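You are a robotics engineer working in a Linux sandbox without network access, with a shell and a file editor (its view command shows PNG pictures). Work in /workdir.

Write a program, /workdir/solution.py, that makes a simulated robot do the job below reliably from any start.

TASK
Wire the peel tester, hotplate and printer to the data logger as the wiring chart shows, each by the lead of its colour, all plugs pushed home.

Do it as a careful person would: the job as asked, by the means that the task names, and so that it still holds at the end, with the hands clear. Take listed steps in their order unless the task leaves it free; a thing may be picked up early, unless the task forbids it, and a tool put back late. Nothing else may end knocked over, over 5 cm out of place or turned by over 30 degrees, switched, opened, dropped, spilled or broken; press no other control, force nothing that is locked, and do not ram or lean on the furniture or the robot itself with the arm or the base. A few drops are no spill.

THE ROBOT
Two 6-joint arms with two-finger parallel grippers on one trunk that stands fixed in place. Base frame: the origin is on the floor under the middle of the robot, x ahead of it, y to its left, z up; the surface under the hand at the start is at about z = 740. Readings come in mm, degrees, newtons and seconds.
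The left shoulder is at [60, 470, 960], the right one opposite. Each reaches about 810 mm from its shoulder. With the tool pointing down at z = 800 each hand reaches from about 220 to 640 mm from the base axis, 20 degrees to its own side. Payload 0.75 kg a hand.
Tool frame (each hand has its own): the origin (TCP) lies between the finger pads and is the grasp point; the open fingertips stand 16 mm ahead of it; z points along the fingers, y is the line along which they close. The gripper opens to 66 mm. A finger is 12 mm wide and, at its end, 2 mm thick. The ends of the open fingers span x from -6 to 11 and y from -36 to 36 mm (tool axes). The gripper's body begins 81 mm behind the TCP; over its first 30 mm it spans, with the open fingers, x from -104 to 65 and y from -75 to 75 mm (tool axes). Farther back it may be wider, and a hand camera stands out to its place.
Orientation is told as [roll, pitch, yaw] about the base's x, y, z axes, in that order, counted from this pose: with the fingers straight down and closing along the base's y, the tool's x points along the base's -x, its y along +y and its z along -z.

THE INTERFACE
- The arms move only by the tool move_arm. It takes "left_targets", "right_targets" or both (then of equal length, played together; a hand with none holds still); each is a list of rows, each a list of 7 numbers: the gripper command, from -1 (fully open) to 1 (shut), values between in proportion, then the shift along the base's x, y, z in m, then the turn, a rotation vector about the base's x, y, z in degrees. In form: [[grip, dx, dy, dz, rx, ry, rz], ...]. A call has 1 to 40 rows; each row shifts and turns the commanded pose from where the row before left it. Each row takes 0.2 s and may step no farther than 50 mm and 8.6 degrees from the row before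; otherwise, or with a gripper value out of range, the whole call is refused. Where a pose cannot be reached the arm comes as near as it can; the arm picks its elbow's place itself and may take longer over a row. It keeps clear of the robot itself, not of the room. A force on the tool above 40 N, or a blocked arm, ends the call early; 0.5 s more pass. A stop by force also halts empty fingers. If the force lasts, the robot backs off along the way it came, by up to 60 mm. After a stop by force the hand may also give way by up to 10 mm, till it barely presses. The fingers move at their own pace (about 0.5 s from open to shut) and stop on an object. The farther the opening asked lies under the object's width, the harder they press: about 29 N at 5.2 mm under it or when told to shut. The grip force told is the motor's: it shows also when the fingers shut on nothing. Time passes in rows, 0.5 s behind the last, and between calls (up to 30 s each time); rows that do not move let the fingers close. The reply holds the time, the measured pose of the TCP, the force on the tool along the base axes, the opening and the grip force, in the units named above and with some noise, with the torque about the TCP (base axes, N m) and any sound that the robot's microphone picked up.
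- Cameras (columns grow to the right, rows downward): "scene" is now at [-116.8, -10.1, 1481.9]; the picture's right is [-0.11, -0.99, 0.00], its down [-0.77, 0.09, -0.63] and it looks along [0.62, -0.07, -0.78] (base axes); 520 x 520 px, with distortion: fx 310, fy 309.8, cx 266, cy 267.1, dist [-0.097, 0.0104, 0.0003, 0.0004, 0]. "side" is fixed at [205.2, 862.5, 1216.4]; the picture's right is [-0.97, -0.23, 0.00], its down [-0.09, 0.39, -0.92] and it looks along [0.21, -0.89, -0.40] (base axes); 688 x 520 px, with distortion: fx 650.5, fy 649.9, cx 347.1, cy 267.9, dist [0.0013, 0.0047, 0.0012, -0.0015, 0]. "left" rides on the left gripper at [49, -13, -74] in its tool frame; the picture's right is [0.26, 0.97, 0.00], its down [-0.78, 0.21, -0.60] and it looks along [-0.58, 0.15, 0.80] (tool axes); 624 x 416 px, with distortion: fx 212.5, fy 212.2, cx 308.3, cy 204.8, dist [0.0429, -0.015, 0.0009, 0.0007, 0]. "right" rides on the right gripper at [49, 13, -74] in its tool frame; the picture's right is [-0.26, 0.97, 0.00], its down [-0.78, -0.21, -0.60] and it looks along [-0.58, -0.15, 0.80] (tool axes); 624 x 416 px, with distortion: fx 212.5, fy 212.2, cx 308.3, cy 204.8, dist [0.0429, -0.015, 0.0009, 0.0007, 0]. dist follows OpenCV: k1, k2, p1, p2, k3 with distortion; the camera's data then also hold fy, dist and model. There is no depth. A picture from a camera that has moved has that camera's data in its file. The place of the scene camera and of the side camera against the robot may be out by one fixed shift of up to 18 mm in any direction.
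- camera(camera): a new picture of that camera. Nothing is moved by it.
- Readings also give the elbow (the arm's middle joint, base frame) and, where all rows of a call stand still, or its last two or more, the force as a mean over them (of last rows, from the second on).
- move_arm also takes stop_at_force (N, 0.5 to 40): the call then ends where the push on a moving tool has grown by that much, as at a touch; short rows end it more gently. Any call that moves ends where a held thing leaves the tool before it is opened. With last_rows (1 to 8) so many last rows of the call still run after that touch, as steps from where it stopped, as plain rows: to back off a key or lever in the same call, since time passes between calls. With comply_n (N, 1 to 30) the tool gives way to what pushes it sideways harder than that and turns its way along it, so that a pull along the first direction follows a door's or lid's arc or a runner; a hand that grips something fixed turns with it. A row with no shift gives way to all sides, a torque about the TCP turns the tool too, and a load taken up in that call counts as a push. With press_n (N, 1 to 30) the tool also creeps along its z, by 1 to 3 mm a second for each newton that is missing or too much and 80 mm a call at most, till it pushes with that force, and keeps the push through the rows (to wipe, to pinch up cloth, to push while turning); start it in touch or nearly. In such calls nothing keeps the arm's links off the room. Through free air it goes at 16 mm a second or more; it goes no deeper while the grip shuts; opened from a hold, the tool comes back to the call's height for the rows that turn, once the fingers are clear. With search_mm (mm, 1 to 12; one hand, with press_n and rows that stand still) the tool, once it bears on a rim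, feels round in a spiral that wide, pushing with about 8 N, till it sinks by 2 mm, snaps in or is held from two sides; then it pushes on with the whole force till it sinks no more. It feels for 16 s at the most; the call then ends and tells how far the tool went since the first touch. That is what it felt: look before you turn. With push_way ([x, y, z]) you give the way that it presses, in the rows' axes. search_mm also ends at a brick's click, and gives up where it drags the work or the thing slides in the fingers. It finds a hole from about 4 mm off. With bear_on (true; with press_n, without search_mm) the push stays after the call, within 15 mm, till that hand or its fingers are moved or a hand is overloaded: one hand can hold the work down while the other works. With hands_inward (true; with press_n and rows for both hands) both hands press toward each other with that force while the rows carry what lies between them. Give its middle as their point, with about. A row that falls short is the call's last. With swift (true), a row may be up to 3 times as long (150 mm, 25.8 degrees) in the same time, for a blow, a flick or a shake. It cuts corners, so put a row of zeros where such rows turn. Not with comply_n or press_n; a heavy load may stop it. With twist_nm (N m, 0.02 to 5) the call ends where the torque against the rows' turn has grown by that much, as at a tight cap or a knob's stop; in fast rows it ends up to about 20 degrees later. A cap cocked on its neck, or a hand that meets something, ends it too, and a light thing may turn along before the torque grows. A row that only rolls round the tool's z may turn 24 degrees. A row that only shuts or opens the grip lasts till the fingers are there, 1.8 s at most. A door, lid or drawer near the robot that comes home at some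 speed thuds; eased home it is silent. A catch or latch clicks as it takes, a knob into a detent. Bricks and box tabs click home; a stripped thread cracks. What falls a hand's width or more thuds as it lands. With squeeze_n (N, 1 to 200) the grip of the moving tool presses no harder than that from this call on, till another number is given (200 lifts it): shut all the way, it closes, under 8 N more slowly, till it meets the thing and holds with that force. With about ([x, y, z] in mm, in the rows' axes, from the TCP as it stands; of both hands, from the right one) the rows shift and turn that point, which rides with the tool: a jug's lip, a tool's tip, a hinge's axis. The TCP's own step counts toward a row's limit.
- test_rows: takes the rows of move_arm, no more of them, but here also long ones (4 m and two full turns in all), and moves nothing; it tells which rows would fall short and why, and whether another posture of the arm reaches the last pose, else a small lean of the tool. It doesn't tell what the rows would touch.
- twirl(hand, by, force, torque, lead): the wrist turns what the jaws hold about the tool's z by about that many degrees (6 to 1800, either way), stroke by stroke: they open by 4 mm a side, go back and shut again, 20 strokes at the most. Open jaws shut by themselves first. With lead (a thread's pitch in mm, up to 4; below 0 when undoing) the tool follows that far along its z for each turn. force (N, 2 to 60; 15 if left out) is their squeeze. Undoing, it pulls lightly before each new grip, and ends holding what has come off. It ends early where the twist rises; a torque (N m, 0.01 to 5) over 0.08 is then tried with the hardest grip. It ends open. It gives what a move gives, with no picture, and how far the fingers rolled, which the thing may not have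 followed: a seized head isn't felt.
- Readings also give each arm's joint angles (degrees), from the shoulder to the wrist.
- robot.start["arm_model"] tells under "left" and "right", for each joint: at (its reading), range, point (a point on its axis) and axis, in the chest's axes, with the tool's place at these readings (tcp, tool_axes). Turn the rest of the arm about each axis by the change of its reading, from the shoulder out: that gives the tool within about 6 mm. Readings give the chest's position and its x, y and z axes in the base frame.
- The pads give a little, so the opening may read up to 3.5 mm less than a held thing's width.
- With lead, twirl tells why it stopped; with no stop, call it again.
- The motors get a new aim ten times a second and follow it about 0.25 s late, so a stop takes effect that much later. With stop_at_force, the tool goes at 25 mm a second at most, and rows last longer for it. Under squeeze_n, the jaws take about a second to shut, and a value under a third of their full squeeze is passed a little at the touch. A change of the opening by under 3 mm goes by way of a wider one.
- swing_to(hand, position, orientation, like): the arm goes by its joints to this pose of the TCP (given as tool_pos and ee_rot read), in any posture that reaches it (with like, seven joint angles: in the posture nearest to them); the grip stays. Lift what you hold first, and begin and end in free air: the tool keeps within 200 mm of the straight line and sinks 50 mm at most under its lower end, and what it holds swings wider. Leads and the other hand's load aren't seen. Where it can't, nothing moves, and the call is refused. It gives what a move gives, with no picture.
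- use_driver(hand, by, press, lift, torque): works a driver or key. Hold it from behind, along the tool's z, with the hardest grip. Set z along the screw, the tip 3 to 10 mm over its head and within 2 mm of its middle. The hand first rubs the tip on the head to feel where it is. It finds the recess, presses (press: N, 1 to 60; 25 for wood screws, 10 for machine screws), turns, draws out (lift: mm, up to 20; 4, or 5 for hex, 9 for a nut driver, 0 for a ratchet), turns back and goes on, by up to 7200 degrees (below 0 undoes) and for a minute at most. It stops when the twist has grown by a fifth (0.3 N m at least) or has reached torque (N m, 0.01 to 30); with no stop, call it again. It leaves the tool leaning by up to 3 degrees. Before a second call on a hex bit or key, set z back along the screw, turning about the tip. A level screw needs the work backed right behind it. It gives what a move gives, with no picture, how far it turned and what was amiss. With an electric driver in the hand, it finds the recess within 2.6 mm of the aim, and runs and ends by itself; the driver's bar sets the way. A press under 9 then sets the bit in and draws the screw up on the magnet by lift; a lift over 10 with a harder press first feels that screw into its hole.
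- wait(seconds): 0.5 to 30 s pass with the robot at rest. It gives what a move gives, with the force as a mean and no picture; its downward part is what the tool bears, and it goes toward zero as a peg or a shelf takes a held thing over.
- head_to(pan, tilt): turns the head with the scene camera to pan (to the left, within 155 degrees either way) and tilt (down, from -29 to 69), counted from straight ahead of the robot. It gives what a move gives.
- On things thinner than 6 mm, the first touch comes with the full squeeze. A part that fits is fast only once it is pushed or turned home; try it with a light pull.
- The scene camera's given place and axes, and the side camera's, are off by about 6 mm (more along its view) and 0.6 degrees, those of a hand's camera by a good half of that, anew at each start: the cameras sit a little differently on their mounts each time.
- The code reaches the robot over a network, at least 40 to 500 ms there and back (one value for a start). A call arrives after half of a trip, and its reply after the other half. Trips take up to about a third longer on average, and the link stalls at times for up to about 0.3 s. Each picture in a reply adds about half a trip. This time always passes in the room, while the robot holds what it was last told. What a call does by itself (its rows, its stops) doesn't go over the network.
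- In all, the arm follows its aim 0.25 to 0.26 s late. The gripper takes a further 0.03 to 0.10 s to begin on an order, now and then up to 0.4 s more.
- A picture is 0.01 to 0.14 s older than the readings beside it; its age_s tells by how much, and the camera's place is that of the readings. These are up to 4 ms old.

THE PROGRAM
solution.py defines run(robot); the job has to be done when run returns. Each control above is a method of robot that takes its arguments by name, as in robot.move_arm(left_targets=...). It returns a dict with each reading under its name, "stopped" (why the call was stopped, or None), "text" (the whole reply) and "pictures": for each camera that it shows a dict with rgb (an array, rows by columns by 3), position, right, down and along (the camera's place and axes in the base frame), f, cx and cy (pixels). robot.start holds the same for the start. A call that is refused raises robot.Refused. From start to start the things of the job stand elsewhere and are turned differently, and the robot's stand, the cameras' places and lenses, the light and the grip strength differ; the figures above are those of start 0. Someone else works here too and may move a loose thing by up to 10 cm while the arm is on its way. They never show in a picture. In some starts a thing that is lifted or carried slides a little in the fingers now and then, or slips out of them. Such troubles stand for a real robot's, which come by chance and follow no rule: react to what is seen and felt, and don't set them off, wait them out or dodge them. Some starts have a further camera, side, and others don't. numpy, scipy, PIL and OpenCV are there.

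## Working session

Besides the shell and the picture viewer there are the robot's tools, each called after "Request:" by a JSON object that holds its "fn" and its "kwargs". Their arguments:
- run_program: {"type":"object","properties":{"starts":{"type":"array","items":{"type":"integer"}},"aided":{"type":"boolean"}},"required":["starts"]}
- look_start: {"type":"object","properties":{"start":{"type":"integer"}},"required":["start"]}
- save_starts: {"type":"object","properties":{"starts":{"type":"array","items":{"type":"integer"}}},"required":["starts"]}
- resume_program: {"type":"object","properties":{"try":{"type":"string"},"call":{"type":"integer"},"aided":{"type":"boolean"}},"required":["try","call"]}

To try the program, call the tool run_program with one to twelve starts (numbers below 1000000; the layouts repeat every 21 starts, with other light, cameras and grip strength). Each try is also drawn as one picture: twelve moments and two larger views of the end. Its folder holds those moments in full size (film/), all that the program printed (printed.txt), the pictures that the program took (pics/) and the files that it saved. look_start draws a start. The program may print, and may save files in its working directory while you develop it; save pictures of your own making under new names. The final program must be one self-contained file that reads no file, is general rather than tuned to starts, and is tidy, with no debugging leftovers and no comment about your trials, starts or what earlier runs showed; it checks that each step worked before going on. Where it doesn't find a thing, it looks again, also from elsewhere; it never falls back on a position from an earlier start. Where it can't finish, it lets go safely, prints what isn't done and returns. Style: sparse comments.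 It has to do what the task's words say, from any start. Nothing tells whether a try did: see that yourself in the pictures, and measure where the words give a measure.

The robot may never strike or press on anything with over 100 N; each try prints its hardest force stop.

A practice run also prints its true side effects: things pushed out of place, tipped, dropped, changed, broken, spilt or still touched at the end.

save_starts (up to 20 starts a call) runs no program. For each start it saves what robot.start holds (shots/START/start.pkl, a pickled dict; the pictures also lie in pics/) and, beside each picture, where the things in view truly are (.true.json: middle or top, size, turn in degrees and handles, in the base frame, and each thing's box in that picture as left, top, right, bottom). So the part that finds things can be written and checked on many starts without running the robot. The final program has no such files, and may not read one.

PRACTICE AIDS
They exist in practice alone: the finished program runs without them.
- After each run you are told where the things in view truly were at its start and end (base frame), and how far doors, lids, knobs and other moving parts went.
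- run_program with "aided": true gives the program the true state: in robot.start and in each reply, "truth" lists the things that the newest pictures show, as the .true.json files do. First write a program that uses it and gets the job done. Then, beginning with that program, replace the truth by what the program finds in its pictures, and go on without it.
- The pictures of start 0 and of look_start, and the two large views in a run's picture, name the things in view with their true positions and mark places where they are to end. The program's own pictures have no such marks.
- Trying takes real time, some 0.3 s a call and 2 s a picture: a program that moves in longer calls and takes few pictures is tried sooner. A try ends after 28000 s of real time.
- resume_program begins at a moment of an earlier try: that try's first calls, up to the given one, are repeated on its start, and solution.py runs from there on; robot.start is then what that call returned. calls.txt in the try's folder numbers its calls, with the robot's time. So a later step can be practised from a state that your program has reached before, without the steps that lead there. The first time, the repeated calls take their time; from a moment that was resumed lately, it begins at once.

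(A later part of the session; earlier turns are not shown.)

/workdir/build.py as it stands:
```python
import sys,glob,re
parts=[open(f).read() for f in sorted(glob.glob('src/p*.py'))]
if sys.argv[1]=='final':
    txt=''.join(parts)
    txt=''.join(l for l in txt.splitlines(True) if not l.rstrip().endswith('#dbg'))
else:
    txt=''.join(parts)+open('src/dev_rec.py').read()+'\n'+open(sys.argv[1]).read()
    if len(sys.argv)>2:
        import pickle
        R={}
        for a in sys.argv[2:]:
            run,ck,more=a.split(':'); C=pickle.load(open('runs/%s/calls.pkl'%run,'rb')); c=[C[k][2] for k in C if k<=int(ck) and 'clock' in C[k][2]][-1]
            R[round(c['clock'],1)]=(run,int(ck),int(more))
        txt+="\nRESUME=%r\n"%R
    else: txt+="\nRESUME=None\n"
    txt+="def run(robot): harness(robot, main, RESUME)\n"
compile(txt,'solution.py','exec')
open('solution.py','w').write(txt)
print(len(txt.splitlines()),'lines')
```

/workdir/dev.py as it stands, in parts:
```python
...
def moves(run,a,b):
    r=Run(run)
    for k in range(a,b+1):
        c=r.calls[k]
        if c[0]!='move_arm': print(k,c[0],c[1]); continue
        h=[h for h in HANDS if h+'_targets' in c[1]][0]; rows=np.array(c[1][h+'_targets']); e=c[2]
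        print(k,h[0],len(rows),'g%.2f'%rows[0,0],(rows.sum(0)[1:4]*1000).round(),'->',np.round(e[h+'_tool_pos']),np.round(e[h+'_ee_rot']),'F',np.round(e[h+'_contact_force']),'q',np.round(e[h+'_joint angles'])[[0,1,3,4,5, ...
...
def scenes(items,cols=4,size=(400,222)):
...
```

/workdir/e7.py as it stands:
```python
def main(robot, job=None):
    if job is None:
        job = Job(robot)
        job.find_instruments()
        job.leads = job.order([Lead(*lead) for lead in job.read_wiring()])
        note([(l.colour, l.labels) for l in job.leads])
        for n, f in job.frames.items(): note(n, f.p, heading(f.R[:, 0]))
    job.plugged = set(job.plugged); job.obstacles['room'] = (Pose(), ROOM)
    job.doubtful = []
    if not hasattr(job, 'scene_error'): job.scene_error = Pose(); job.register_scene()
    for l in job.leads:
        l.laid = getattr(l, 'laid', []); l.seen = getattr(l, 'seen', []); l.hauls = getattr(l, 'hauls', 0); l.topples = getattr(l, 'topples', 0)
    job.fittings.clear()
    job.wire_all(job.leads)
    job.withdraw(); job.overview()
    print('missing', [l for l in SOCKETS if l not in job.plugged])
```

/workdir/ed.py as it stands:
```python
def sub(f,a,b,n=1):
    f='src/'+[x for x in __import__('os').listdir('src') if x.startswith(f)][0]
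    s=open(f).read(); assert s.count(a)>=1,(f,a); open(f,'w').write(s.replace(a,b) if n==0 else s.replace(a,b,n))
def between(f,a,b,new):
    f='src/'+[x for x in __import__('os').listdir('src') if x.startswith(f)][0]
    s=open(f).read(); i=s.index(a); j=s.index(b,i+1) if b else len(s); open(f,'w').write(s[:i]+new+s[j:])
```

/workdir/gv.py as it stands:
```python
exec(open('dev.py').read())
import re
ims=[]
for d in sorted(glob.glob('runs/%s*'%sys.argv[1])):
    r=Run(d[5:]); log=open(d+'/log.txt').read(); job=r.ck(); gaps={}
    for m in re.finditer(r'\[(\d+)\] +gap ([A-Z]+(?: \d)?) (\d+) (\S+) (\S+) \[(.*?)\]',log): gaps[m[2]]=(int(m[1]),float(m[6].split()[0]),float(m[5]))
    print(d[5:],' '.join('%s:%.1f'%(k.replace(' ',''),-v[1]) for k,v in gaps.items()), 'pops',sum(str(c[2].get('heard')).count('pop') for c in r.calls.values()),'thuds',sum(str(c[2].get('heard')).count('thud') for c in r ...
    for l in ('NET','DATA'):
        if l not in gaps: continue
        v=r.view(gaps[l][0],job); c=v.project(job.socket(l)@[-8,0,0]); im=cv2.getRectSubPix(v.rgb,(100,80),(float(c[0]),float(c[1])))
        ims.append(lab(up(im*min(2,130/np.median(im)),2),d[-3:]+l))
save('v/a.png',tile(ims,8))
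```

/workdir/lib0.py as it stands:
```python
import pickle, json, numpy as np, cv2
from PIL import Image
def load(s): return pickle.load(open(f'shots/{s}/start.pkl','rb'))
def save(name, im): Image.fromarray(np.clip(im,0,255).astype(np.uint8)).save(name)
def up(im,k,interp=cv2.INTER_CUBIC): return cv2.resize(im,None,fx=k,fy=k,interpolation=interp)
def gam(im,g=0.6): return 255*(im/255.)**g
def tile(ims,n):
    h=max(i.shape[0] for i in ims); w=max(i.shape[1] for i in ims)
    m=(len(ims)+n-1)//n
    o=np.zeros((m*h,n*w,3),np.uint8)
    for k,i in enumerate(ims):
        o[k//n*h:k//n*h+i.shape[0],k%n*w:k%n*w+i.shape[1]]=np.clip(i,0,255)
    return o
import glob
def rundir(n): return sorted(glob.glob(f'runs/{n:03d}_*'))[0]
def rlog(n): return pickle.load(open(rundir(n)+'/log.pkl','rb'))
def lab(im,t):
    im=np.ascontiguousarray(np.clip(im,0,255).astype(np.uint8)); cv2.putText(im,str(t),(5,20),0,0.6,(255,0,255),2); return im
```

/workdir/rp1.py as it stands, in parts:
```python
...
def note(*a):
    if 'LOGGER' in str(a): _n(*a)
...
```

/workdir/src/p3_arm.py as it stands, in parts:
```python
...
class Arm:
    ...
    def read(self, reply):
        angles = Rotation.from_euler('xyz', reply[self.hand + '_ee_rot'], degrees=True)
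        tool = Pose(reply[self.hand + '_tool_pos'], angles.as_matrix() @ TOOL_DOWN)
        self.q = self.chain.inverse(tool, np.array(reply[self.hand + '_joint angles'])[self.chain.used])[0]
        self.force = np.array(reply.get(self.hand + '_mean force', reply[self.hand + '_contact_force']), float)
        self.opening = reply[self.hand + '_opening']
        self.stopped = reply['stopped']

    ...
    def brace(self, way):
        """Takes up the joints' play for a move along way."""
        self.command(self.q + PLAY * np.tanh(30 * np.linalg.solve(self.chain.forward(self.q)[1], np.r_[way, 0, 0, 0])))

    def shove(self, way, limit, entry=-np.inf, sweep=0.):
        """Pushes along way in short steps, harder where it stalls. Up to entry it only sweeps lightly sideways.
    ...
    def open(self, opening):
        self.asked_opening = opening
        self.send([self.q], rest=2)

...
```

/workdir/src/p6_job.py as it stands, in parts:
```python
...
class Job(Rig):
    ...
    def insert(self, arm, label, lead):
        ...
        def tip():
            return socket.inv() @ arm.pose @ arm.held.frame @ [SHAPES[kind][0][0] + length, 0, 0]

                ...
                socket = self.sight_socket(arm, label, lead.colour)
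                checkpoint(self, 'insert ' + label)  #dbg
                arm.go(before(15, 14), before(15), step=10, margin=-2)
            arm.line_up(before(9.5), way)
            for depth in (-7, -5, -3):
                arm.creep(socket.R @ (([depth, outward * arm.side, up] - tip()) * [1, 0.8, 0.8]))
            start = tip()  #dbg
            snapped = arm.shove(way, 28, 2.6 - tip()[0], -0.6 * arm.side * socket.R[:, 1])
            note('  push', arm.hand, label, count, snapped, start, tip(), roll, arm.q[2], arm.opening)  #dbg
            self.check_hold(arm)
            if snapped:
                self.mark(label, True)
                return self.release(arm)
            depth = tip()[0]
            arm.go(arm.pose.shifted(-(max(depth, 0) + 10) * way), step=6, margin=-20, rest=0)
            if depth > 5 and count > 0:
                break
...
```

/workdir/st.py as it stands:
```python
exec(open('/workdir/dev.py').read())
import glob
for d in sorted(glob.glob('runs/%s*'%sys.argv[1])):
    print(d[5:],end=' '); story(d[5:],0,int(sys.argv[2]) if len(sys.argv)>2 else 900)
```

```bash
cd /workdir; python3 gv.py 033 | cut -c1-260; for d in runs/033*; do echo $d; grep -h "reseat\|TROUBLE [A-Z]" $d/log.txt | sed 's/  */ /g' | cut -c1-110 | paste - - ; done
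```

```text
033_start212 DATA:0.7 HEATER:0.2 PROBE:0.3 NET:0.6 OUT2:0.1 OUT1:-0.9 CH3:0.6 CH2:1.0 CH1:0.6 MOTOR:-0.9 TRAVEL:0.3 LOAD:0.5 pops 0 thuds 0 stops []
033_start232 DATA:0.4 HEATER:0.1 PROBE:0.1 NET:0.4 OUT2:-0.2 OUT1:-1.6 CH3:0.4 CH2:0.4 CH1:0.8 MOTOR:-0.9 TRAVEL:0.1 LOAD:0.7 pops 0 thuds 1 stops []
033_start235 DATA:0.2 HEATER:0.2 PROBE:0.6 NET:0.5 OUT2:-0.0 OUT1:-1.1 CH3:0.6 CH2:0.5 CH1:0.3 MOTOR:-0.6 TRAVEL:0.4 LOAD:0.6 pops 0 thuds 0 stops []
033_start238 DATA:0.6 HEATER:0.2 PROBE:0.8 NET:0.9 OUT2:0.1 OUT1:-1.3 CH3:0.6 CH2:0.7 CH1:0.3 MOTOR:-0.7 TRAVEL:0.7 LOAD:0.5 pops 0 thuds 0 stops []
033_start239 DATA:0.3 HEATER:0.6 PROBE:0.3 NET:0.3 OUT2:1.7 OUT1:-0.8 CH3:0.8 CH2:0.5 CH1:0.6 MOTOR:-1.1 TRAVEL:0.5 LOAD:0.6 pops 0 thuds 0 stops [(822, 'and): the force on the tool passed ')]
033_start240 DATA:0.6 HEATER:-0.2 PROBE:0.7 NET:0.1 OUT2:0.2 OUT1:-0.5 CH3:0.0 CH2:0.5 CH1:0.6 MOTOR:-1.0 TRAVEL:0.6 LOAD:0.2 pops 0 thuds 0 stops []
033_start241 DATA:0.3 HEATER:0.1 PROBE:0.6 NET:0.4 OUT2:-0.5 OUT1:-1.3 CH3:0.4 CH2:0.5 CH1:0.2 MOTOR:-1.3 TRAVEL:0.1 LOAD:0.3 pops 0 thuds 0 stops []
033_start243 DATA:0.8 HEATER:0.3 PROBE:0.8 NET:0.6 OUT2:-0.1 OUT1:-1.2 CH3:1.1 CH2:0.5 CH1:0.5 MOTOR:-1.7 TRAVEL:0.4 LOAD:0.5 pops 0 thuds 0 stops []
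runs/033_start212
[826] reseat HEATER right 15.00 0 [-0.75 -1.36 0.12] [-2.8 -0.5 2.1]	[835] reseated 11.80 [ 0.91 -0.14 -0.06]
[840] reseat NET right 15.00 0 [ 0.17 0.69 -1.22] [-4.8 -2.9 0.8]	[849] reseated 14.80 [0.21 0.97 0.33]
[854] reseat CH 3 right 29 21 [-0.29 1.65 1.25] [-4.1 -4. 1.3]	[865] reseated 15.20 [ 0.53 1.16 -0.26]
[871] reseat CH 2 left 29 -21 [ 2.84 -0.39 -0.93] [-3.1 3.8 2. ]	[882] reseated 10.80 [ 0.53 -1.79 -0.41]
[887] reseat CH 1 left 22 -21 [ 1.73 1.17 -0.8 ] [-3.7 3.4 1.8]	[898] reseated 15.10 [-0.12 -0.15 -1.08]
runs/033_start232
[585] reseat CH 1 left 22 -7 [-0.79 0.33 -0.1 ] [-2.9 3.3 1.5]	[596] reseated 10.80 [ 0.1 -0.95 0.01]
[601] reseat LOAD left 15.00 0 [ 0.59 -0.43 0.92] [-3.2 0.4 1.5]	[609] reseated 10.70 [ 0.44 -0.6 -0.1 ]
runs/033_start235
[906] reseat PROBE right 15.00 0 [-0.76 -1.03 0.08] [-3.5 -3.4 1.8]	[915] reseated 11.00 [ 0.26 -0.05 0.25]
[920] reseat OUT 2 right 22 21 [ 0.24 -0.35 0.81] [-4.1 -5.1 2.2]	[928] reseated 12.00 [ 0.55 0.43 -0.16]
[934] reseat CH 3 left 22 -14 [0.53 0.85 1.11] [-4.4 4.1 1.2]	[944] reseated 10.90 [0.83 0.01 0.45]
[949] reseat CH 2 left 22 0 [ 0.68 -0.16 0.94] [-3.7 3.3 1.7]	[959] reseated 11.00 [ 0.4 -0.42 0.53]
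[964] reseat TRAVEL left 15.00 0 [-1.25 0.31 0.22] [-3.1 1. 1.9]	[973] reseated 10.70 [ 0.95 -0.31 0.27]
runs/033_start238
[525] reseat DATA right 15.00 0 [ 0.09 0.3 -0.11] [-4.2 -2.4 2.2]	[533] reseated 15.00 [0.3 0.18 0.23]
[538] reseat PROBE right 15.00 14 [ 0.18 -1.45 -0.27] [-3.8 -4.9 0.5]	[547] reseated 10.90 [ 0.22 -0.12 -0.48]
[552] reseat NET right 43 0 [ 0.34 -0.13 -0.19] [-4.6 -6.5 1.8]	[564] reseated 15.20 [ 0.3 0.2 -0.26]
[570] reseat CH 2 left 15.00 0 [-1.94 0.47 0.51] [-4.8 2.8 1. ]	[579] reseated 10.90 [ 0.16 -0.31 -0.19]
[584] reseat CH 1 left 15.00 0 [ 0.52 1.03 -0.53] [-4.6 2.6 1.9]	[593] reseated 10.90 [ 0.45 -0.06 -0.07]
runs/033_start239
[821] reseat OUT 2 right 22 21 [ 2.79 0.61 -4.47] [-13.6 -11.9 11.8]	[833] reseated 14.10 [-2.15 2.31 -1.11]
[839] reseat CH 3 left 22 -14 [-0.81 -0.41 0.48] [-4. 3.2 2. ]	[848] reseated 11.10 [ 0.04 -0.88 0.15]
[853] reseat CH 1 left 15.00 0 [-2.75 0.65 -0.04] [-4.8 4.2 0.6]	[863] reseated 11.00 [-0.03 -0.12 -0.24]
[868] reseat LOAD left 15.00 0 [ 1.12 -1.02 -0.03] [-2.8 0.9 2. ]	[876] reseated 11.00 [ 0.33 -0.21 -0.14]
runs/033_start240
[606] reseat CH 2 left 22 -14 [ 0.85 -0.14 0.05] [-3.3 4.4 2.1]	[615] reseated 10.90 [ 0.32 -0.63 -0.76]
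[620] reseat CH 1 left 22 -7 [-0.52 -0.4 1.34] [-3.3 2.7 1. ]	[631] reseated 10.80 [ 0.56 -0.93 -0.29]
runs/033_start241
[561] reseat PROBE right 15.00 0 [ 0.89 -0.7 1.14] [-4.3 -3.8 1.9]	[570] reseated 11.00 [ 0.28 0.2 -0.21]
[576] reseat CH 3 left 22 -14 [ 0.06 -0.31 0.61] [-4.6 3.7 1.1]	[585] reseated 11.00 [-0.09 -0.01 0.02]
[590] reseat CH 2 left 22 0 [-0.06 0.02 0.31] [-4.4 3.5 0.6]	[601] reseated 11.00 [-0.06 0.23 -0.08]
runs/033_start243
[559] reseat DATA right 15.00 0 [-0.57 -0.17 0.08] [-4.5 -0.4 1.6]	[567] reseated 14.70 [ 0.23 -0.08 -0.26]
[572] reseat OUT 1 right 36 21 [-0.9 -0.26 -0.19] [-3.2 -3.9 0.9]	[583] reseated 16.90 [-0.11 0.63 -0.79]
[589] reseat CH 3 left 36 -21 [ 0.73 -1.61 0.62] [-2.2 4.1 1.2]	[600] reseated 10.90 [ 0.33 -1.91 -0.08]
[605] reseat CH 1 left 22 -7 [-1.08 0.35 -0.24] [-3.6 2.5 1.3]	[616] reseated 11.00 [ 0.33 -0.41 0.18]
[621] reseat LOAD left 15.00 0 [-0.37 -1.14 0.18] [-2.7 1.2 1.2]	[631] reseated 10.80 [ 0.2 -0.31 -0.21]
```

```bash
cd /workdir && python3 st.py 033 1600
```

```text
033_start212 | 45 bla l IN:MOTOR | 77 bla l> put | 95 bla r IN:OUT1 | 136 blu r IN:CH1(1) | 180 blu r> put | 196 blu l IN:TRAVEL | 234 ora r IN:HEATER | 264 ora r IN:OUT2 | 297 gre r IN:NET | 328 gre r IN:DATA | 359 yel l IN:CH3(2) | 413 yel l> put | 429 yel r pinch3/1.5 put | 449 yel r IN:PROBE(1) | 492 red l pinch4/1.9 put | 511 red l T:red_plug_did_not_go_into_C put | 642 red l pinch2/3.0 put | 663 red l pinch2/1.9 put | 682 red l IN:CH2(3) | 745 red l pinch1/2.1 put | 764 red l IN:LOAD | 796 che missing []
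033_start232 | 50 bla l IN:MOTOR | 82 bla l pinch1/2.0 put | 103 bla l IN:OUT1 | 137 blu r> put | 154 blu l IN:CH1 | 188 blu l pinch1/1.9 put | 208 blu l IN:TRAVEL | 243 yel l IN:CH3 | 279 yel l> put | 294 yel r pinch2/2.4 put | 313 yel r IN:PROBE | 347 ora r IN:HEATER | 377 ora r> put | 394 ora r IN:OUT2 | 425 red l IN:CH2 | 459 red l IN:LOAD | 494 gre r IN:NET | 526 gre r IN:DATA | 557 che missing []
033_start235 | 48 blu r> put | 63 blu l IN:CH1 | 96 blu l IN:TRAVEL | 133 yel l IN:CH3 | 167 yel l> put | 183 yel r pinch8/1.8 put | 205 yel r IN:PROBE | 244 ora r IN:HEATER | 274 ora r> put | 291 ora r IN:OUT2 | 322 bla l IN:OUT1 | 356 bla l IN:MOTOR | 386 gre r r T:something_way_fingers | 400 gre r r pinch2/2.0 put | 421 gre r IN:DATA | 452 gre r IN:NET | 487 red l IN:CH2 | 519 red l pinch6/2.6 put | 538 red l pinch6/5.1 T:fingers_did_not_get_red_le | 564 red N> T:red_lead_out_reach | 653 red l T:no_red_plug_lies_there_now | 745 red l pinch10/3.0 put | 843 red l IN:LOAD | 876 che missing []
033_start238 | 49 bla l IN:OUT1 | 80 bla l IN:MOTOR | 110 blu l IN:CH1 | 145 blu l pinch2/2.4 put | 165 blu l IN:TRAVEL | 199 yel l IN:CH3 | 233 yel l> put | 249 yel r IN:PROBE | 285 ora r IN:HEATER | 315 ora r> put | 332 ora r IN:OUT2 | 364 red l IN:CH2 | 396 red l IN:LOAD | 430 gre r IN:DATA | 462 gre r IN:NET | 496 che missing []
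033_start239 | 45 bla l IN:MOTOR | 74 bla l> pinch5/3.2 put | 94 bla l IN:OUT1 | 129 blu l IN:CH1 | 165 blu l IN:TRAVEL | 201 ora r IN:OUT2 | 232 ora r IN:HEATER | 264 gre r> T:something_way_fingers | 279 gre l> pinch0/5.8 put | 304 gre l> put | 323 gre r put | 345 gre r IN:DATA(3) | 417 gre r> pinch0/5.5 put | 438 gre r IN:NET(1) | 486 yel l IN:CH3 | 519 yel l> put | 535 yel r T:yellow_plug_did_not_go_int put | 615 yel r T:yellow_plug_did_not_go_int put | 676 yel r IN:PROBE(2) | 725 red l IN:CH2 | 758 red l IN:LOAD | 791 che missing []
033_start240 | 50 yel l IN:CH3 | 84 yel l> put | 102 yel r pinch3/1.5 put | 127 yel r IN:PROBE | 162 blu r> r> put | 179 blu l IN:TRAVEL | 210 blu l IN:CH1(4) | 285 bla l IN:MOTOR | 320 bla r IN:OUT1 | 355 ora r IN:HEATER | 386 ora r pinch1/1.8 put | 405 ora r IN:OUT2 | 436 red l IN:CH2 | 470 red l IN:LOAD(1) | 516 gre r IN:NET | 548 gre r IN:DATA | 578 che missing []
033_start241 | 47 bla l l IN:OUT1 | 82 bla l pinch9/4.5 T:fingers_did_not_get_black_ | 98 bla l pinch11/2.5 put | 117 bla l IN:MOTOR | 146 blu r> put | 162 blu l IN:CH1 | 195 blu l put | 214 blu l IN:TRAVEL | 248 yel l IN:CH3(1) | 292 yel l> put | 308 yel r IN:PROBE | 342 ora r IN:HEATER | 372 ora r IN:OUT2 | 405 red l IN:CH2 | 436 red l IN:LOAD | 467 gre r IN:DATA | 499 gre r IN:NET | 532 che missing []
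033_start243 | 47 red l IN:CH2 | 80 red l IN:LOAD | 113 blu r> put | 130 blu r> put | 147 blu l l IN:CH1(1) | 193 blu l IN:TRAVEL | 226 yel l IN:CH3 | 260 yel l> put | 276 yel r IN:PROBE | 311 bla l l IN:MOTOR | 352 bla l T:no_black_plug_lies_there_n | 360 bla l IN:OUT1 | 399 ora r IN:HEATER | 429 ora r IN:OUT2 | 463 gre r IN:NET | 495 gre r IN:DATA | 526 che missing []
```

View /workdir/v/a.png

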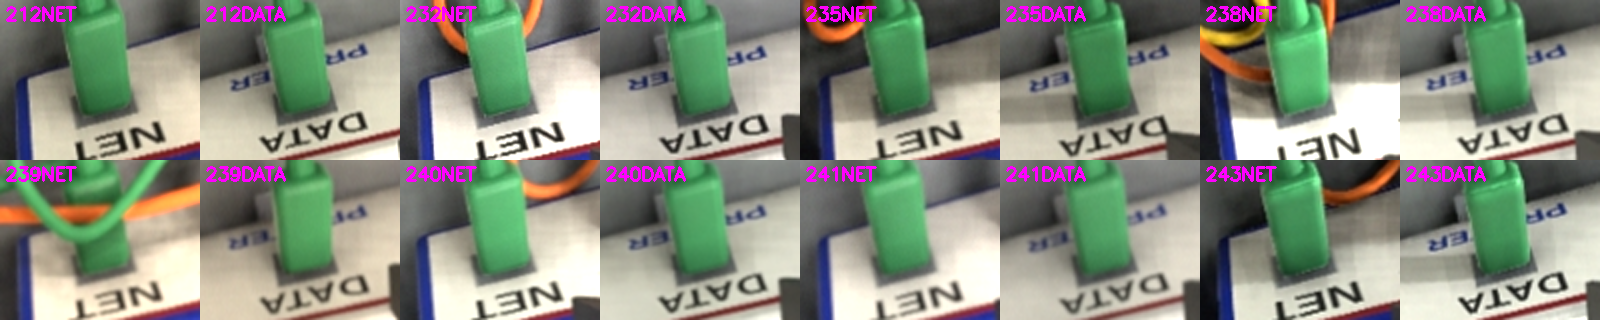

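```bash
cd /workdir && ./lg 033_start235 | awk -F'[][]' '$2>=519 && $2<=860' | grep -v "plugs .*\[\]$\|shove" | cut -c1-200; python3 - <<'E'
exec(open('dev.py').read())
scenes([('033_start235',(521,540,566,655,747,845))],3,(520,290))
E
```

```text
[519] checkpoint red ['LOAD']
[523] plugs [372. 236. 747.] [([368.2, 235.6, 746.6], [-7., -0., 50.], 1.02))]
[523] way left LOAD [368.23 235.64 746.6 ] [ 0. -15. 0.]
[525] above [368.26 235.03 745.73] [-4.26 0.79 0.03] 0.65 0.79
[525] room 632 [0. 0.26] 7 7
[527] drag [10. 7. 10. 28. 28. 28. 6. 7. 8. 9. 25. 26. 27. 28. 29. 30. 31. 32. 33.]
[532] down [-0.54 -0.54 0.54] 20.00 0.40 [ 0. -0.8 6.1]
[533] pinch 6 0.00 2.60
[534] put down [357.76 150.46 746. ] 45.00 None
[538] checkpoint red ['LOAD']
[542] plugs [432. 84. 747.] [([503.6, 96.8, 745.9], [-10., -3., 3.], 0.2))]
[544] plugs [358. 150. 746.] [([468.3, 70.9, 745.3], [ -2., 2., -152.], 0.04))]
[550] plugs [432. 84. 747.] [([383.3, 178.7, 745.6], [-0., 1., 48.], 0.78)), ([496.6, 120.8, 744.9], [ -9., 4., -153.], 0.29))]
[550] way left LOAD [383.31 178.71 745.6 ] [ 0. -15. 0.]
[552] above [382.68 178.54 746. ] [-0.49 0.77 0. ] 0.69 0.75
[552] room 2144 [0.63 0.63] 0.50 0.50
[554] drag [36. 25. 20. 20. 24. 16. 11.]
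[559] down [ 0.24 0.43 -2.3 ] 20.00 0.40 [-1.4 1.6 10.1]
[560] pinch 6 2.00 5.10
[560] TROUBLE the fingers did not get the red lead alone
[564] checkpoint red ['LOAD']
[571] plugs [383. 179. 746.] [([467.6, 67.8, 745.4], [ 2., 1., -160.], -0.16))]
[579] plugs [474. 106. 747.] [([493.5, 102. , 745.6], [ 5., -13., -158.], 0.45)), ([476.5, 95.9, 745. ], [ 0., -14., -152.], 0.28)), ([450.8, 92.1, 745.6], [ -4., -5., -165.], 0.13))]
[581] plugs [383. 179. 746.] [([382.8, 171.3, 745.8], [-0., 0., 25.], 0.41)), ([362.6, 162.4, 746.1], [ 3., 1., -149.], -0.23))]
[583] plugs [434. 84. 747.] [([476.7, 98.5, 745.3], [ 3., -13., -151.], 0.25)), ([372. , 170.5, 746.4], [ -1., 5., -146.], 0.05)), ([403.8, 56.7, 745.4], [ 2., -4., -134.], -0.26))]
[586] overhang 0.0 [ 238.59 -509.24 742. ]
[591] plugs [462. 120. 746.] [([455.2, 81.7, 745.1], [ -2., -3., -149.], 0.25))]
[593] plugs [362. 120. 746.] [([494.7, 88.7, 745.3], [ -0., -0., -160.], -0.1))]
[607] plugs [362. 260. 746.] [([382.5, 180.3, 745.3], [ 0., 1., 45.], 0.44))]
[609] plugs [383. 180. 745.] [([456.6, 64.6, 745.4], [ 1., 1., -159.], -0.14))]
[651] way None None [493.47 102.03 745.57] None
[653] drag [83. 94. 66. 30. 29.]
[653] TROUBLE the red lead is out of reach
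[653] checkpoint red ['LOAD']
[659] plugs [493. 102. 746.] [([451. , 84.4, 745.3], [ 1., -0., -160.], -0.27))]
[667] plugs [434. 84. 747.] [([374.7, 168.5, 746.9], [ 4., 6., -123.], 0.35))]
[671] plugs [493. 102. 746.] [([460.9, 94.5, 745.4], [ -2., -4., -148.], 0.24))]
[674] plugs [365. -6. 747.] [([384.5, 28. , 745. ], [-4., 4., 56.], 0.06))]
[676] overhang 9.003711e-05 [ 239.33 -217.24 742. ]
[681] plugs [462. 120. 746.] [([512.7, 100.6, 745.4], [ 4., -7., -167.], 0.32))]
[683] plugs [513. 101. 745.] [([375.2, 167.5, 745.3], [ 3., -1., -107.], 0.31)), ([385.8, 183.3, 744.9], [-8., 13., 79.], 0.3)), ([426.6, 102.7, 745.4], [ 0., -0., -144.], -0.28))]
[687] plugs [362. 120. 746.] [([487.5, 85.6, 744.9], [ -1., -1., -155.], -0.08))]
[701] plugs [362. 260. 746.] [([381.8, 180.9, 745.8], [-3., -2., 46.], 0.42)), ([375.5, 190.5, 744.3], [ 10., 21., 167.], 0.04))]
[743] way left LOAD [374.67 168.48 746.89] [ 0. -15. 0.]
[745] above [375.56 171.13 743.81] [-2.53 7.36 0.16] 0.24 0.22
[745] TROUBLE no red plug lies there now
[745] checkpoint red ['LOAD']
[751] plugs [375. 168. 747.] [([489.7, 77.2, 745.6], [ -2., 2., -166.], -0.04))]
[755] plugs [404. 62. 747.] [([470.3, 88.2, 745. ], [ 0., -3., -148.], 0.2))]
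[757] plugs [478. 108. 747.] [([479. , 99.3, 745.2], [ 2., -17., -155.], 0.47)), ([454.5, 88.9, 745.3], [ -3., -2., -148.], 0.19))]
[761] plugs [434. 84. 747.] [([373.8, 168. , 745.4], [ -2., 8., -121.], 0.42)), ([496.2, 106.2, 745.5], [ 5., -3., -156.], 0.29)), ([469.3, 95. , 745.2], [ 2., -13., -150.], 0.26)), ([403.2, 56.5, 745
[763] plugs [404. 62. 747.] [([383.4, 179.9, 745.8], [ 2., -2., 45.], 0.62))]
[763] overhang 0.00021164604 [240.44 224.76 742. ]
[771] plugs [362. 120. 746.] [([492.7, 88.6, 745.6], [ -0., 0., -163.], -0.03)), ([389.8, 40. , 744.5], [ 7., -4., 71.], -0.12))]
[785] plugs [362. 260. 746.] [([382.2, 180.9, 745.6], [-1., -1., 46.], 0.44))]
[787] plugs [382. 181. 746.] [([388.8, 187.7, 744.7], [-10., -2., 47.], 0.32))]
[829] way left LOAD [383.38 179.94 745.79] [ 0. -15. 0.]
[831] above [381.83 179.63 746.05] [ 0.87 -0.38 0. ] 0.61 0.67
[831] room 1960 [0.63 0.63] 0.50 0.50
[833] drag [66. 56. 49. 33. 40. 41. 34. 26. 11. 24. 10. 11. 12.]
[837] down [ 0.07 1.44 -0.01] 20.00 0.40 [ 0.1 -1.5 2.3]
[838] pinch 10 1.00 3.00
[839] put down [377.61 90.41 746. ] 45.00 None
[843] checkpoint red ['LOAD']
[847] plugs [376. 112. 747.] [([401.1, 139.9, 744.7], [ 3., 2., 46.], 0.91))]
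[847] way left LOAD [401.13 139.91 744.7 ] [ 0. -15. 0.]
[849] above [400.24 140.32 744.96] [-2.52 0.55 0.01] 0.97 1.00
[849] room 0 [0. 0.] 7 7
[851] down [-1.3 0.73 -1.33] 26 0.98 [-1.3 2.6 2.6]
[855] hold 10.80 [-1.97 0.44 13.06] [-0.08 0.44 -0.01 1.17 -0.16 -0.16] 0.95 1.00
[858] slip? [ 0.77 -0.01] [ 0.07 0.12 -2.38] 0.85
[858] socket [-0.36 0.24 0.17]
[858] checkpoint insert LOAD
```

View /workdir/v/a.png

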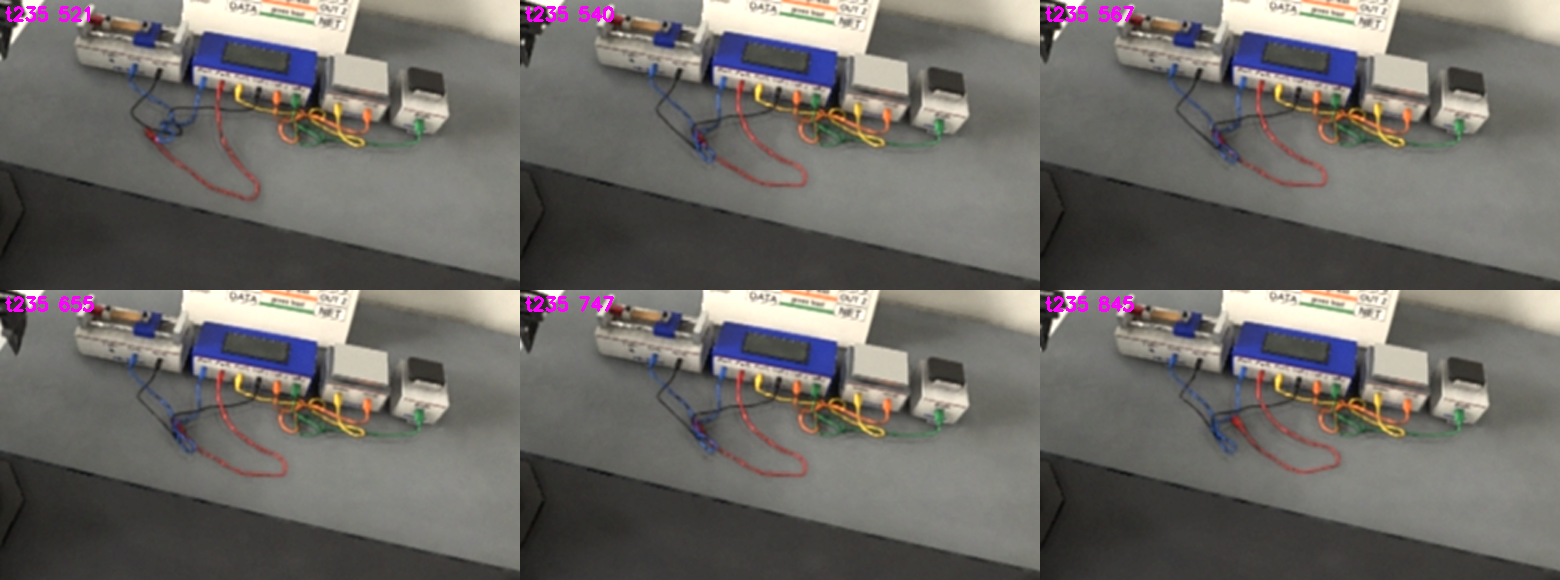

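```bash
cd /workdir && ./lg 033_start239 | awk -F'[][]' '$2>=535 && $2<=725' | grep -v "plugs .*\[\]$\|shove\|checkp" | cut -c1-150; echo; ./lg 033_start212 | awk -F'[][]' '$2>=511 && $2<=745' | grep "push\|hold\|slip\|socket\|way\|edged\|wide" | cut -c1-150
```

```text
[539] plugs [362. -87. 747.] [([361.4, -84.2, 749.2], [ 1., 7., -81.], 0.99)), ([352.4, -44.6, 745.3], [ 3., -3., -103.], 0.41))]
[539] way right PROBE [361.42 -84.17 749.23] [ 0. -15. 0.]
[541] above [362.37 -83.95 748.93] [-0.61 6.5 0.03] 0.86 1.00
[541] room 0 [0.17 0.25] 7 7
[543] down [ 0.39 -1.42 0.56] 26 0.00 [-0.3 0. 3.8]
[545] hold 11.10 [-2.08 -0.72 12.87] [ 0.08 -0.72 -1.08 -1.98 0.06 0.42] 0.77 1.00
[548] slip? [-0.54 -1.42] [-0.06 -0.57 -2.3 ] 0.84
[548] socket [-0.06 -0.23 -0.04]
[559] push right PROBE 0 False [-3.12 -0.95 0.11] [ 1.12 1.63 -1.39] 0 78.44 11.10
[570] push right PROBE 1 False [-3.42 -0.74 2.25] [ 1.71 0.91 -0.67] 0 78.91 11.10
[582] push right PROBE 2 False [-5.34 -1.34 -2.77] [ 0.18 0.73 -5.26] 0 79.78 11.10
[585] slip? [-0.47 -2.25] [-0.17 -0.83 -5. ] 0.89
[585] socket [ 0.01 -0.09 0.04]
[605] push right PROBE 3 False [-3.18 -2.32 0.03] [12.36 0.4 -0.56] 0 75.38 11.20
[606] TROUBLE the yellow plug did not go into PROBE
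[609] put down [ 421.34 -152.09 746. ] 0.00 None
[620] plugs [ 434. -130. 747.] [([ 432.3, -125.8, 748.1], [ -2., 8., -56.], np.float32(1.03)), ([384.8, -30.4, 746.7], [ 1., 16., -120.], 0.25)), ([39
[620] way right PROBE [ 432.26 -125.79 748.11] [ 0. -15. 0.]
[622] above [ 433.32 -124.82 747.04] [-0.52 5.64 0.03] 1 1.00
[622] room 0 [0. 0.] 7 7
[625] down [-0.28 0.13 1.43] 26 0.00 [-0.6 0.3 4.6]
[627] hold 11.10 [-0.53 0.05 10.9 ] [-0.13 0.05 -0.15 0.11 0.11 0.63] 0.89 1.00
[630] slip? [ 0.35 -0.18] [-0.02 0.03 -1.02] 0.83
[630] socket [ 0.09 -0.14 0.17]
[649] push right PROBE 0 False [-3.62 -0.51 0.23] [10.69 0.93 0.03] 0 73.89 11.10
[668] push right PROBE 1 False [-3.04 -0.08 2.03] [11.21 1.04 -0.35] 0 73.80 11.20
[669] TROUBLE the yellow plug did not go into PROBE
[670] put down [ 381.34 -151.65 746. ] 0.00 None
[680] plugs [ 399. -138. 747.] [([ 399.6, -136.6, 748.3], [ 1., 9., -78.], 1.02)), ([395.1, -95. , 746.4], [ -1., 1., 101.], 0.34)), ([417.3, 2. , 745
[680] way right PROBE [ 399.63 -136.6 748.26] [ 0. -15. 0.]
[682] above [ 401.29 -136.29 747.42] [-1.31 8.18 0.09] 1 1.00
[682] room 0 [0. 0.] 7 7
[684] down [0.3 1.07 0.44] 26 0.00 [0.4 0.8 2.7]
[686] hold 11.30 [ 0.67 -0.16 10.87] [-0.27 -0.16 0.01 0.35 0.03 0.29] 0.81 1.00
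[689] slip? [-0.35 0.05] [ 0.31 -0.36 0.48] 0.81
[689] socket [-0.05 -0.36 0.01]
[699] push right PROBE 0 False [-3.59 -1.14 -0.64] [ 0.27 1.11 -0.88] 0 76.97 11.20
[708] push right PROBE 1 False [-0.78 -1.25 1.16] [-0.05 0.13 1.04] 0 77.16 11.20
[723] push right PROBE 2 True [-2.34 -1.71 -1.11] [13.08 0.57 0.42] 0 74.24 11.20

[515] way left CH 2 [338.36 86.25 746.15] [ 0. -22. 0.]
[525] hold 11.20 [-0.06 1.23 16.93] [-0.04 1.23 -0.82 1.72 -0.13 -0.27] 0.99 1.00
[529] slip? [5.46 2.34] [-0.56 2.86 -6.57] 0.78
[529] socket [-0.22 0.1 -0.31]
[540] push left CH 2 0 False [-3.47 0.76 0.94] [-0.16 -3.07 -2.51] -28 68.83 11.10
[551] push left CH 2 1 False [-3.98 2.6 1.06] [-0.85 0.83 -3.77] -28 71.56 10.80
[562] push left CH 2 2 False [-4. 1.29 -0.99] [-0.52 -3.64 -3.5 ] -28 70.07 10.80
[565] slip? [-0.57 -2.37] [-0.88 -0.32 -3.98] 0.85
[565] socket [-0.26 -0.07 -0.34]
[576] push left CH 2 3 False [-3.45 2.66 0.97] [-0.25 -1.87 -0.14] -28 69.18 10.80
[586] push left CH 2 4 False [-4.53 1.54 1.8 ] [ 0.41 0.85 -2.55] -28 71.73 10.80
[596] push left CH 2 5 False [-2.16 -1.79 1.46] [ 0.56 -5.74 0.54] -28 69.43 10.80
[599] slip? [-0.26 -2.11] [-0.66 -0.34 -4.57] 0.88
[599] socket [-0.4 -0.17 -0.33]
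[610] push left CH 2 6 False [-3.91 1.46 -1.43] [ 0.3 -5.39 -2.57] -28 68.73 10.80
[621] push left CH 2 7 False [-3.7 5.12 2.64] [2.07 1.72 3.05] -28 70.74 10.80
[632] push left CH 2 8 False [-2.67 2.01 -0.31] [ 0.64 -2.41 -1.66] -28 70.81 10.80
[647] way left CH 2 [356.51 -18.02 747.8 ] [ 0. -22. 0.]
[667] way left CH 2 [358.15 -2.38 746.46] [ 0. -22. 0.]
[686] way left CH 2 [306.61 -0.63 747.47] [ 0. -22. 0.]
[692] hold 10.90 [ 1.44 0.52 10.79] [-0.54 0.52 1.61 0.26 0. -0.48] 0.97 1.00
[695] slip? [0.49 0.58] [ 0.51 -0.04 -0.4 ] 0.94
[695] socket [-0. 0.17 -0.2 ]
[705] push left CH 2 0 False [-3.76 0.48 -0.19] [-1.94 -0.84 -0.39] -21 67.23 10.90
[715] push left CH 2 1 False [-4.95 0.77 0.35] [-2.08 -0.54 -0.84] -21 68.68 10.90
[724] push left CH 2 2 False [-3.64 3.24 -3.29] [-3.76 1.1 -5.09] -21 69.28 10.90
[727] slip? [1. 0.41] [ 0.09 0.34 -1.33] 0.91
[727] socket [-0.09 -0.09 -0.1 ]
[743] push left CH 2 3 True [-3.04 3.31 0.18] [11.18 0.21 0.57] -21 63.77 10.90
```

```bash
cd /workdir && grep -h "shove\|push" runs/0[23][0-9]*/log.txt | sed 's/  */ /g' | grep -B1 "push.*False \[.*\] \[ *\([5-9]\|1[0-9]\)\." | grep -v "^--" | paste - - | cut -c1-175; python3 - <<'E'
exec(open('dev.py').read())
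moves('033_start239',636,650)
moves('033_start239',712,724)
E
```

```text
[288] shove 12 False 12.11 28.00 [-32.3 9.5 2.7]	[289] push left TRAVEL 0 False [-2.87 1.03 0.64] [ 8.98 0.16 -1.01] 0 93.13 10.90
[168] shove 16 False 10.60 44.00 [-22.4 -12.8 -0.1]	[169] push right CH 1 1 False [-2.14 -1.39 2.75] [ 8.24 1.84 -1.63] 35 58.12 11.00
[151] shove 11 False 10.04 28.00 [-28.1 11.5 2.2]	[152] push left MOTOR 1 False [-3.01 1.07 2.04] [ 6.49 -0.04 1.49] 0 84.12 11.80
[388] shove 14 False 12.01 36.00 [-31.1 18.5 3.5]	[389] push left CH 3 0 False [-3.44 1.83 -0.29] [ 8.13 -2.58 -2.06] -35 75.34 11.10
[393] shove 12 False 13.68 28.00 [-30.9 -12.5 -2. ]	[394] push right HEATER 0 False [-2.96 -0.81 0.5 ] [ 9.83 -0.81 -2.14] 0 93.54 11.60
[412] shove 13 False 13.51 32.00 [-30.5 -9.9 -2.9]	[413] push right HEATER 1 False [-2.7 -1.29 1.37] [10.45 -0.83 -1.61] 0 94.13 11.60
[570] shove 13 False 13.20 28.00 [-29. -13.8 1.5]	[571] push right NET 4 False [-4.45 0.28 2.91] [8.55 0.49 1.25] 0 65.84 15.10
[188] shove 12 False 13.88 28.00 [-29.6 8.6 0.5]	[189] push left TRAVEL 2 False [-3.28 1.36 -0.73] [10.44 0.34 -3.7 ] 0 96.49 10.90
[604] shove 14 False 16.21 32.00 [-29. -13.1 1.5]	[605] push right PROBE 3 False [-3.18 -2.32 0.03] [12.36 0.4 -0.56] 0 75.38 11.20
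[648] shove 13 False 14.71 32.00 [-28.9 -11.1 1.2]	[649] push right PROBE 0 False [-3.62 -0.51 0.23] [10.69 0.93 0.03] 0 73.89 11.10
[667] shove 13 False 14.49 28.00 [-28.5 -12.1 3.3]	[668] push right PROBE 1 False [-3.04 -0.08 2.03] [11.21 1.04 -0.35] 0 73.80 11.20
636 r 3 g1.00 [ 2. -0. -0.] -> [ 502. -142.  785.] [  0. -17.  -2.] F [-5. -2.  2.] q [ 40.  44.  78. -16.  46.  52.] 11.1  
637 r 3 g1.00 [ 2.  1. -0.] -> [ 505. -142.  786.] [  0. -17.  -2.] F [-5. -4.  2.] q [ 40.  44.  78. -15.  46.  51.] 11.1  
638 r 3 g1.00 [ 2.  1. -0.] -> [ 506. -142.  786.] [  0. -17.  -2.] F [-6. -4.  2.] q [ 40.  44.  77. -15.  47.  51.] 11.1  
639 r 3 g1.00 [ 5. -1.  2.] -> [ 509. -142.  786.] [  0. -17.  -2.] F [-9. -6.  2.] q [ 40.  45.  76. -15.  47.  51.] 11.1  
640 r 3 g1.00 [ 3. -0. -0.] -> [ 511. -142.  786.] [  0. -17.  -2.] F [-10.  -5.   4.] q [ 40.  45.  76. -15.  47.  51.] 11.1  
641 r 3 g1.00 [ 2. -0. -0.] -> [ 511. -142.  786.] [  0. -17.  -2.] F [-12.  -6.   4.] q [ 40.  45.  75. -15.  48.  51.] 11.1  
642 r 3 g1.00 [ 4. -1.  2.] -> [ 512. -142.  786.] [  0. -17.  -2.] F [-13.  -7.   3.] q [ 40.  45.  75. -15.  48.  51.] 11.1  
643 r 3 g1.00 [ 4. -1.  2.] -> [ 513. -141.  786.] [  0. -17.  -2.] F [-16.  -8.   3.] q [ 40.  45.  75. -15.  48.  51.] 11.1  
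644 r 3 g1.00 [ 5. -1.  2.] -> [ 514. -142.  786.] [  0. -17.  -2.] F [-16.  -8.   2.] q [ 40.  45.  75. -15.  48.  50.] 11.1  
645 r 3 g1.00 [ 4. -1.  2.] -> [ 515. -142.  786.] [  0. -17.  -2.] F [-21. -10.   1.] q [ 40.  46.  74. -15.  48.  50.] 11.1  
646 r 3 g1.00 [ 5. -1.  2.] -> [ 515. -141.  786.] [  0. -17.  -2.] F [-24. -12.   2.] q [ 40.  46.  74. -15.  48.  50.] 11.1  
647 r 3 g1.00 [ 4. -1.  2.] -> [ 515. -141.  786.] [ -0. -17.  -2.] F [-27. -12.   2.] q [ 40.  46.  74. -15.  48.  50.] 11.2  
648 r 3 g1.00 [ 4. -1.  3.] -> [ 515. -141.  786.] [ -0. -17.  -2.] F [-29. -11.   1.] q [ 40.  46.  74. -15.  48.  50.] 11.2  
649 r 3 g1.00 [-32.  13. -15.] -> [ 515. -141.  786.] [ -0. -17.  -2.] F [3. 4. 4.] q [ 40.  46.  74. -15.  49.  50.] 11.1  
650 r 4 g1.00 [-22.   2.   5.] -> [ 492. -142.  782.] [ -1. -16.  -2.] F [ 5.  4. -2.] q [ 41.  44.  79. -16.  47.  53.] 11.1  
712 r 3 g1.00 [ 3. -1. -2.] -> [ 500. -144.  784.] [  0. -17.  -1.] F [-4. -3.  1.] q [ 41.  43.  80. -16.  45.  52.] 11.2  
713 r 3 g1.00 [2. 0. 1.] -> [ 503. -144.  784.] [  1. -17.  -2.] F [-6. -4.  2.] q [ 40.  44.  79. -16.  45.  52.] 11.2  
714 r 3 g1.00 [ 2. -0. -0.] -> [ 504. -143.  784.] [  1. -17.  -1.] F [-6. -3.  2.] q [ 40.  44.  78. -15.  45.  51.] 11.2  
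715 r 3 g1.00 [ 2.  1. -0.] -> [ 505. -142.  785.] [  1. -17.  -1.] F [-7. -4.  3.] q [ 40.  44.  78. -15.  46.  51.] 11.2  
716 r 3 g1.00 [ 4. -0.  2.] -> [ 506. -142.  785.] [  0. -17.  -1.] F [-10.  -7.   4.] q [ 40.  44.  77. -15.  46.  51.] 11.2  
717 r 3 g1.00 [ 4. -1.  2.] -> [ 510. -142.  786.] [  0. -18.  -2.] F [-9. -5.  1.] q [ 40.  45.  76. -16.  46.  51.] 11.2  
718 r 3 g1.00 [ 4. -0. -0.] -> [ 513. -142.  786.] [  0. -17.  -2.] F [-12.  -7.   3.] q [ 40.  45.  75. -15.  47.  51.] 11.2  
719 r 3 g1.00 [ 3. -0. -0.] -> [ 513. -142.  786.] [  0. -17.  -2.] F [-12.  -7.   3.] q [ 40.  45.  75. -15.  48.  51.] 11.2  
720 r 3 g1.00 [ 4. -1.  2.] -> [ 514. -142.  786.] [  0. -17.  -2.] F [-16.  -8.   4.] q [ 40.  45.  75. -15.  48.  51.] 11.2  
721 r 3 g1.00 [ 5. -1.  2.] -> [ 517. -142.  786.] [  0. -18.  -2.] F [-14.  -8.   0.] q [ 40.  46.  74. -15.  48.  50.] 11.2 snap 
722 r 3 g1.00 [ 3. -0.  0.] -> [ 518. -142.  786.] [  0. -18.  -1.] F [-14.  -7.   2.] q [ 40.  46.  74. -15.  48.  50.] 11.2  
723 r 3 g1.00 [-17.   6.  -3.] -> [ 518. -142.  786.] [ -0. -18.  -1.] F [1. 3. 1.] q [ 40.  46.  74. -16.  47.  50.] 11.2  
724 r 2 g0.33 [0. 0. 0.] -> [ 518. -142.  786.] [ -0. -18.  -1.] F [ 2.  1. -1.] q [ 40.  46.  74. -16.  48.  50.] 21.9  
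```

```bash
cd /workdir && python3 - <<'E'
exec(open('ed.py').read())
sub('p6',"""            note('  push', arm.hand""","""            if not snapped and tip()[0] > 5:
                note('  again', tip())  #dbg
                arm.brace(way)
                snapped = arm.shove(way, 30)
            note('  push', arm.hand""")
E
python3 build.py e7.py
```

```text
1927 lines
```

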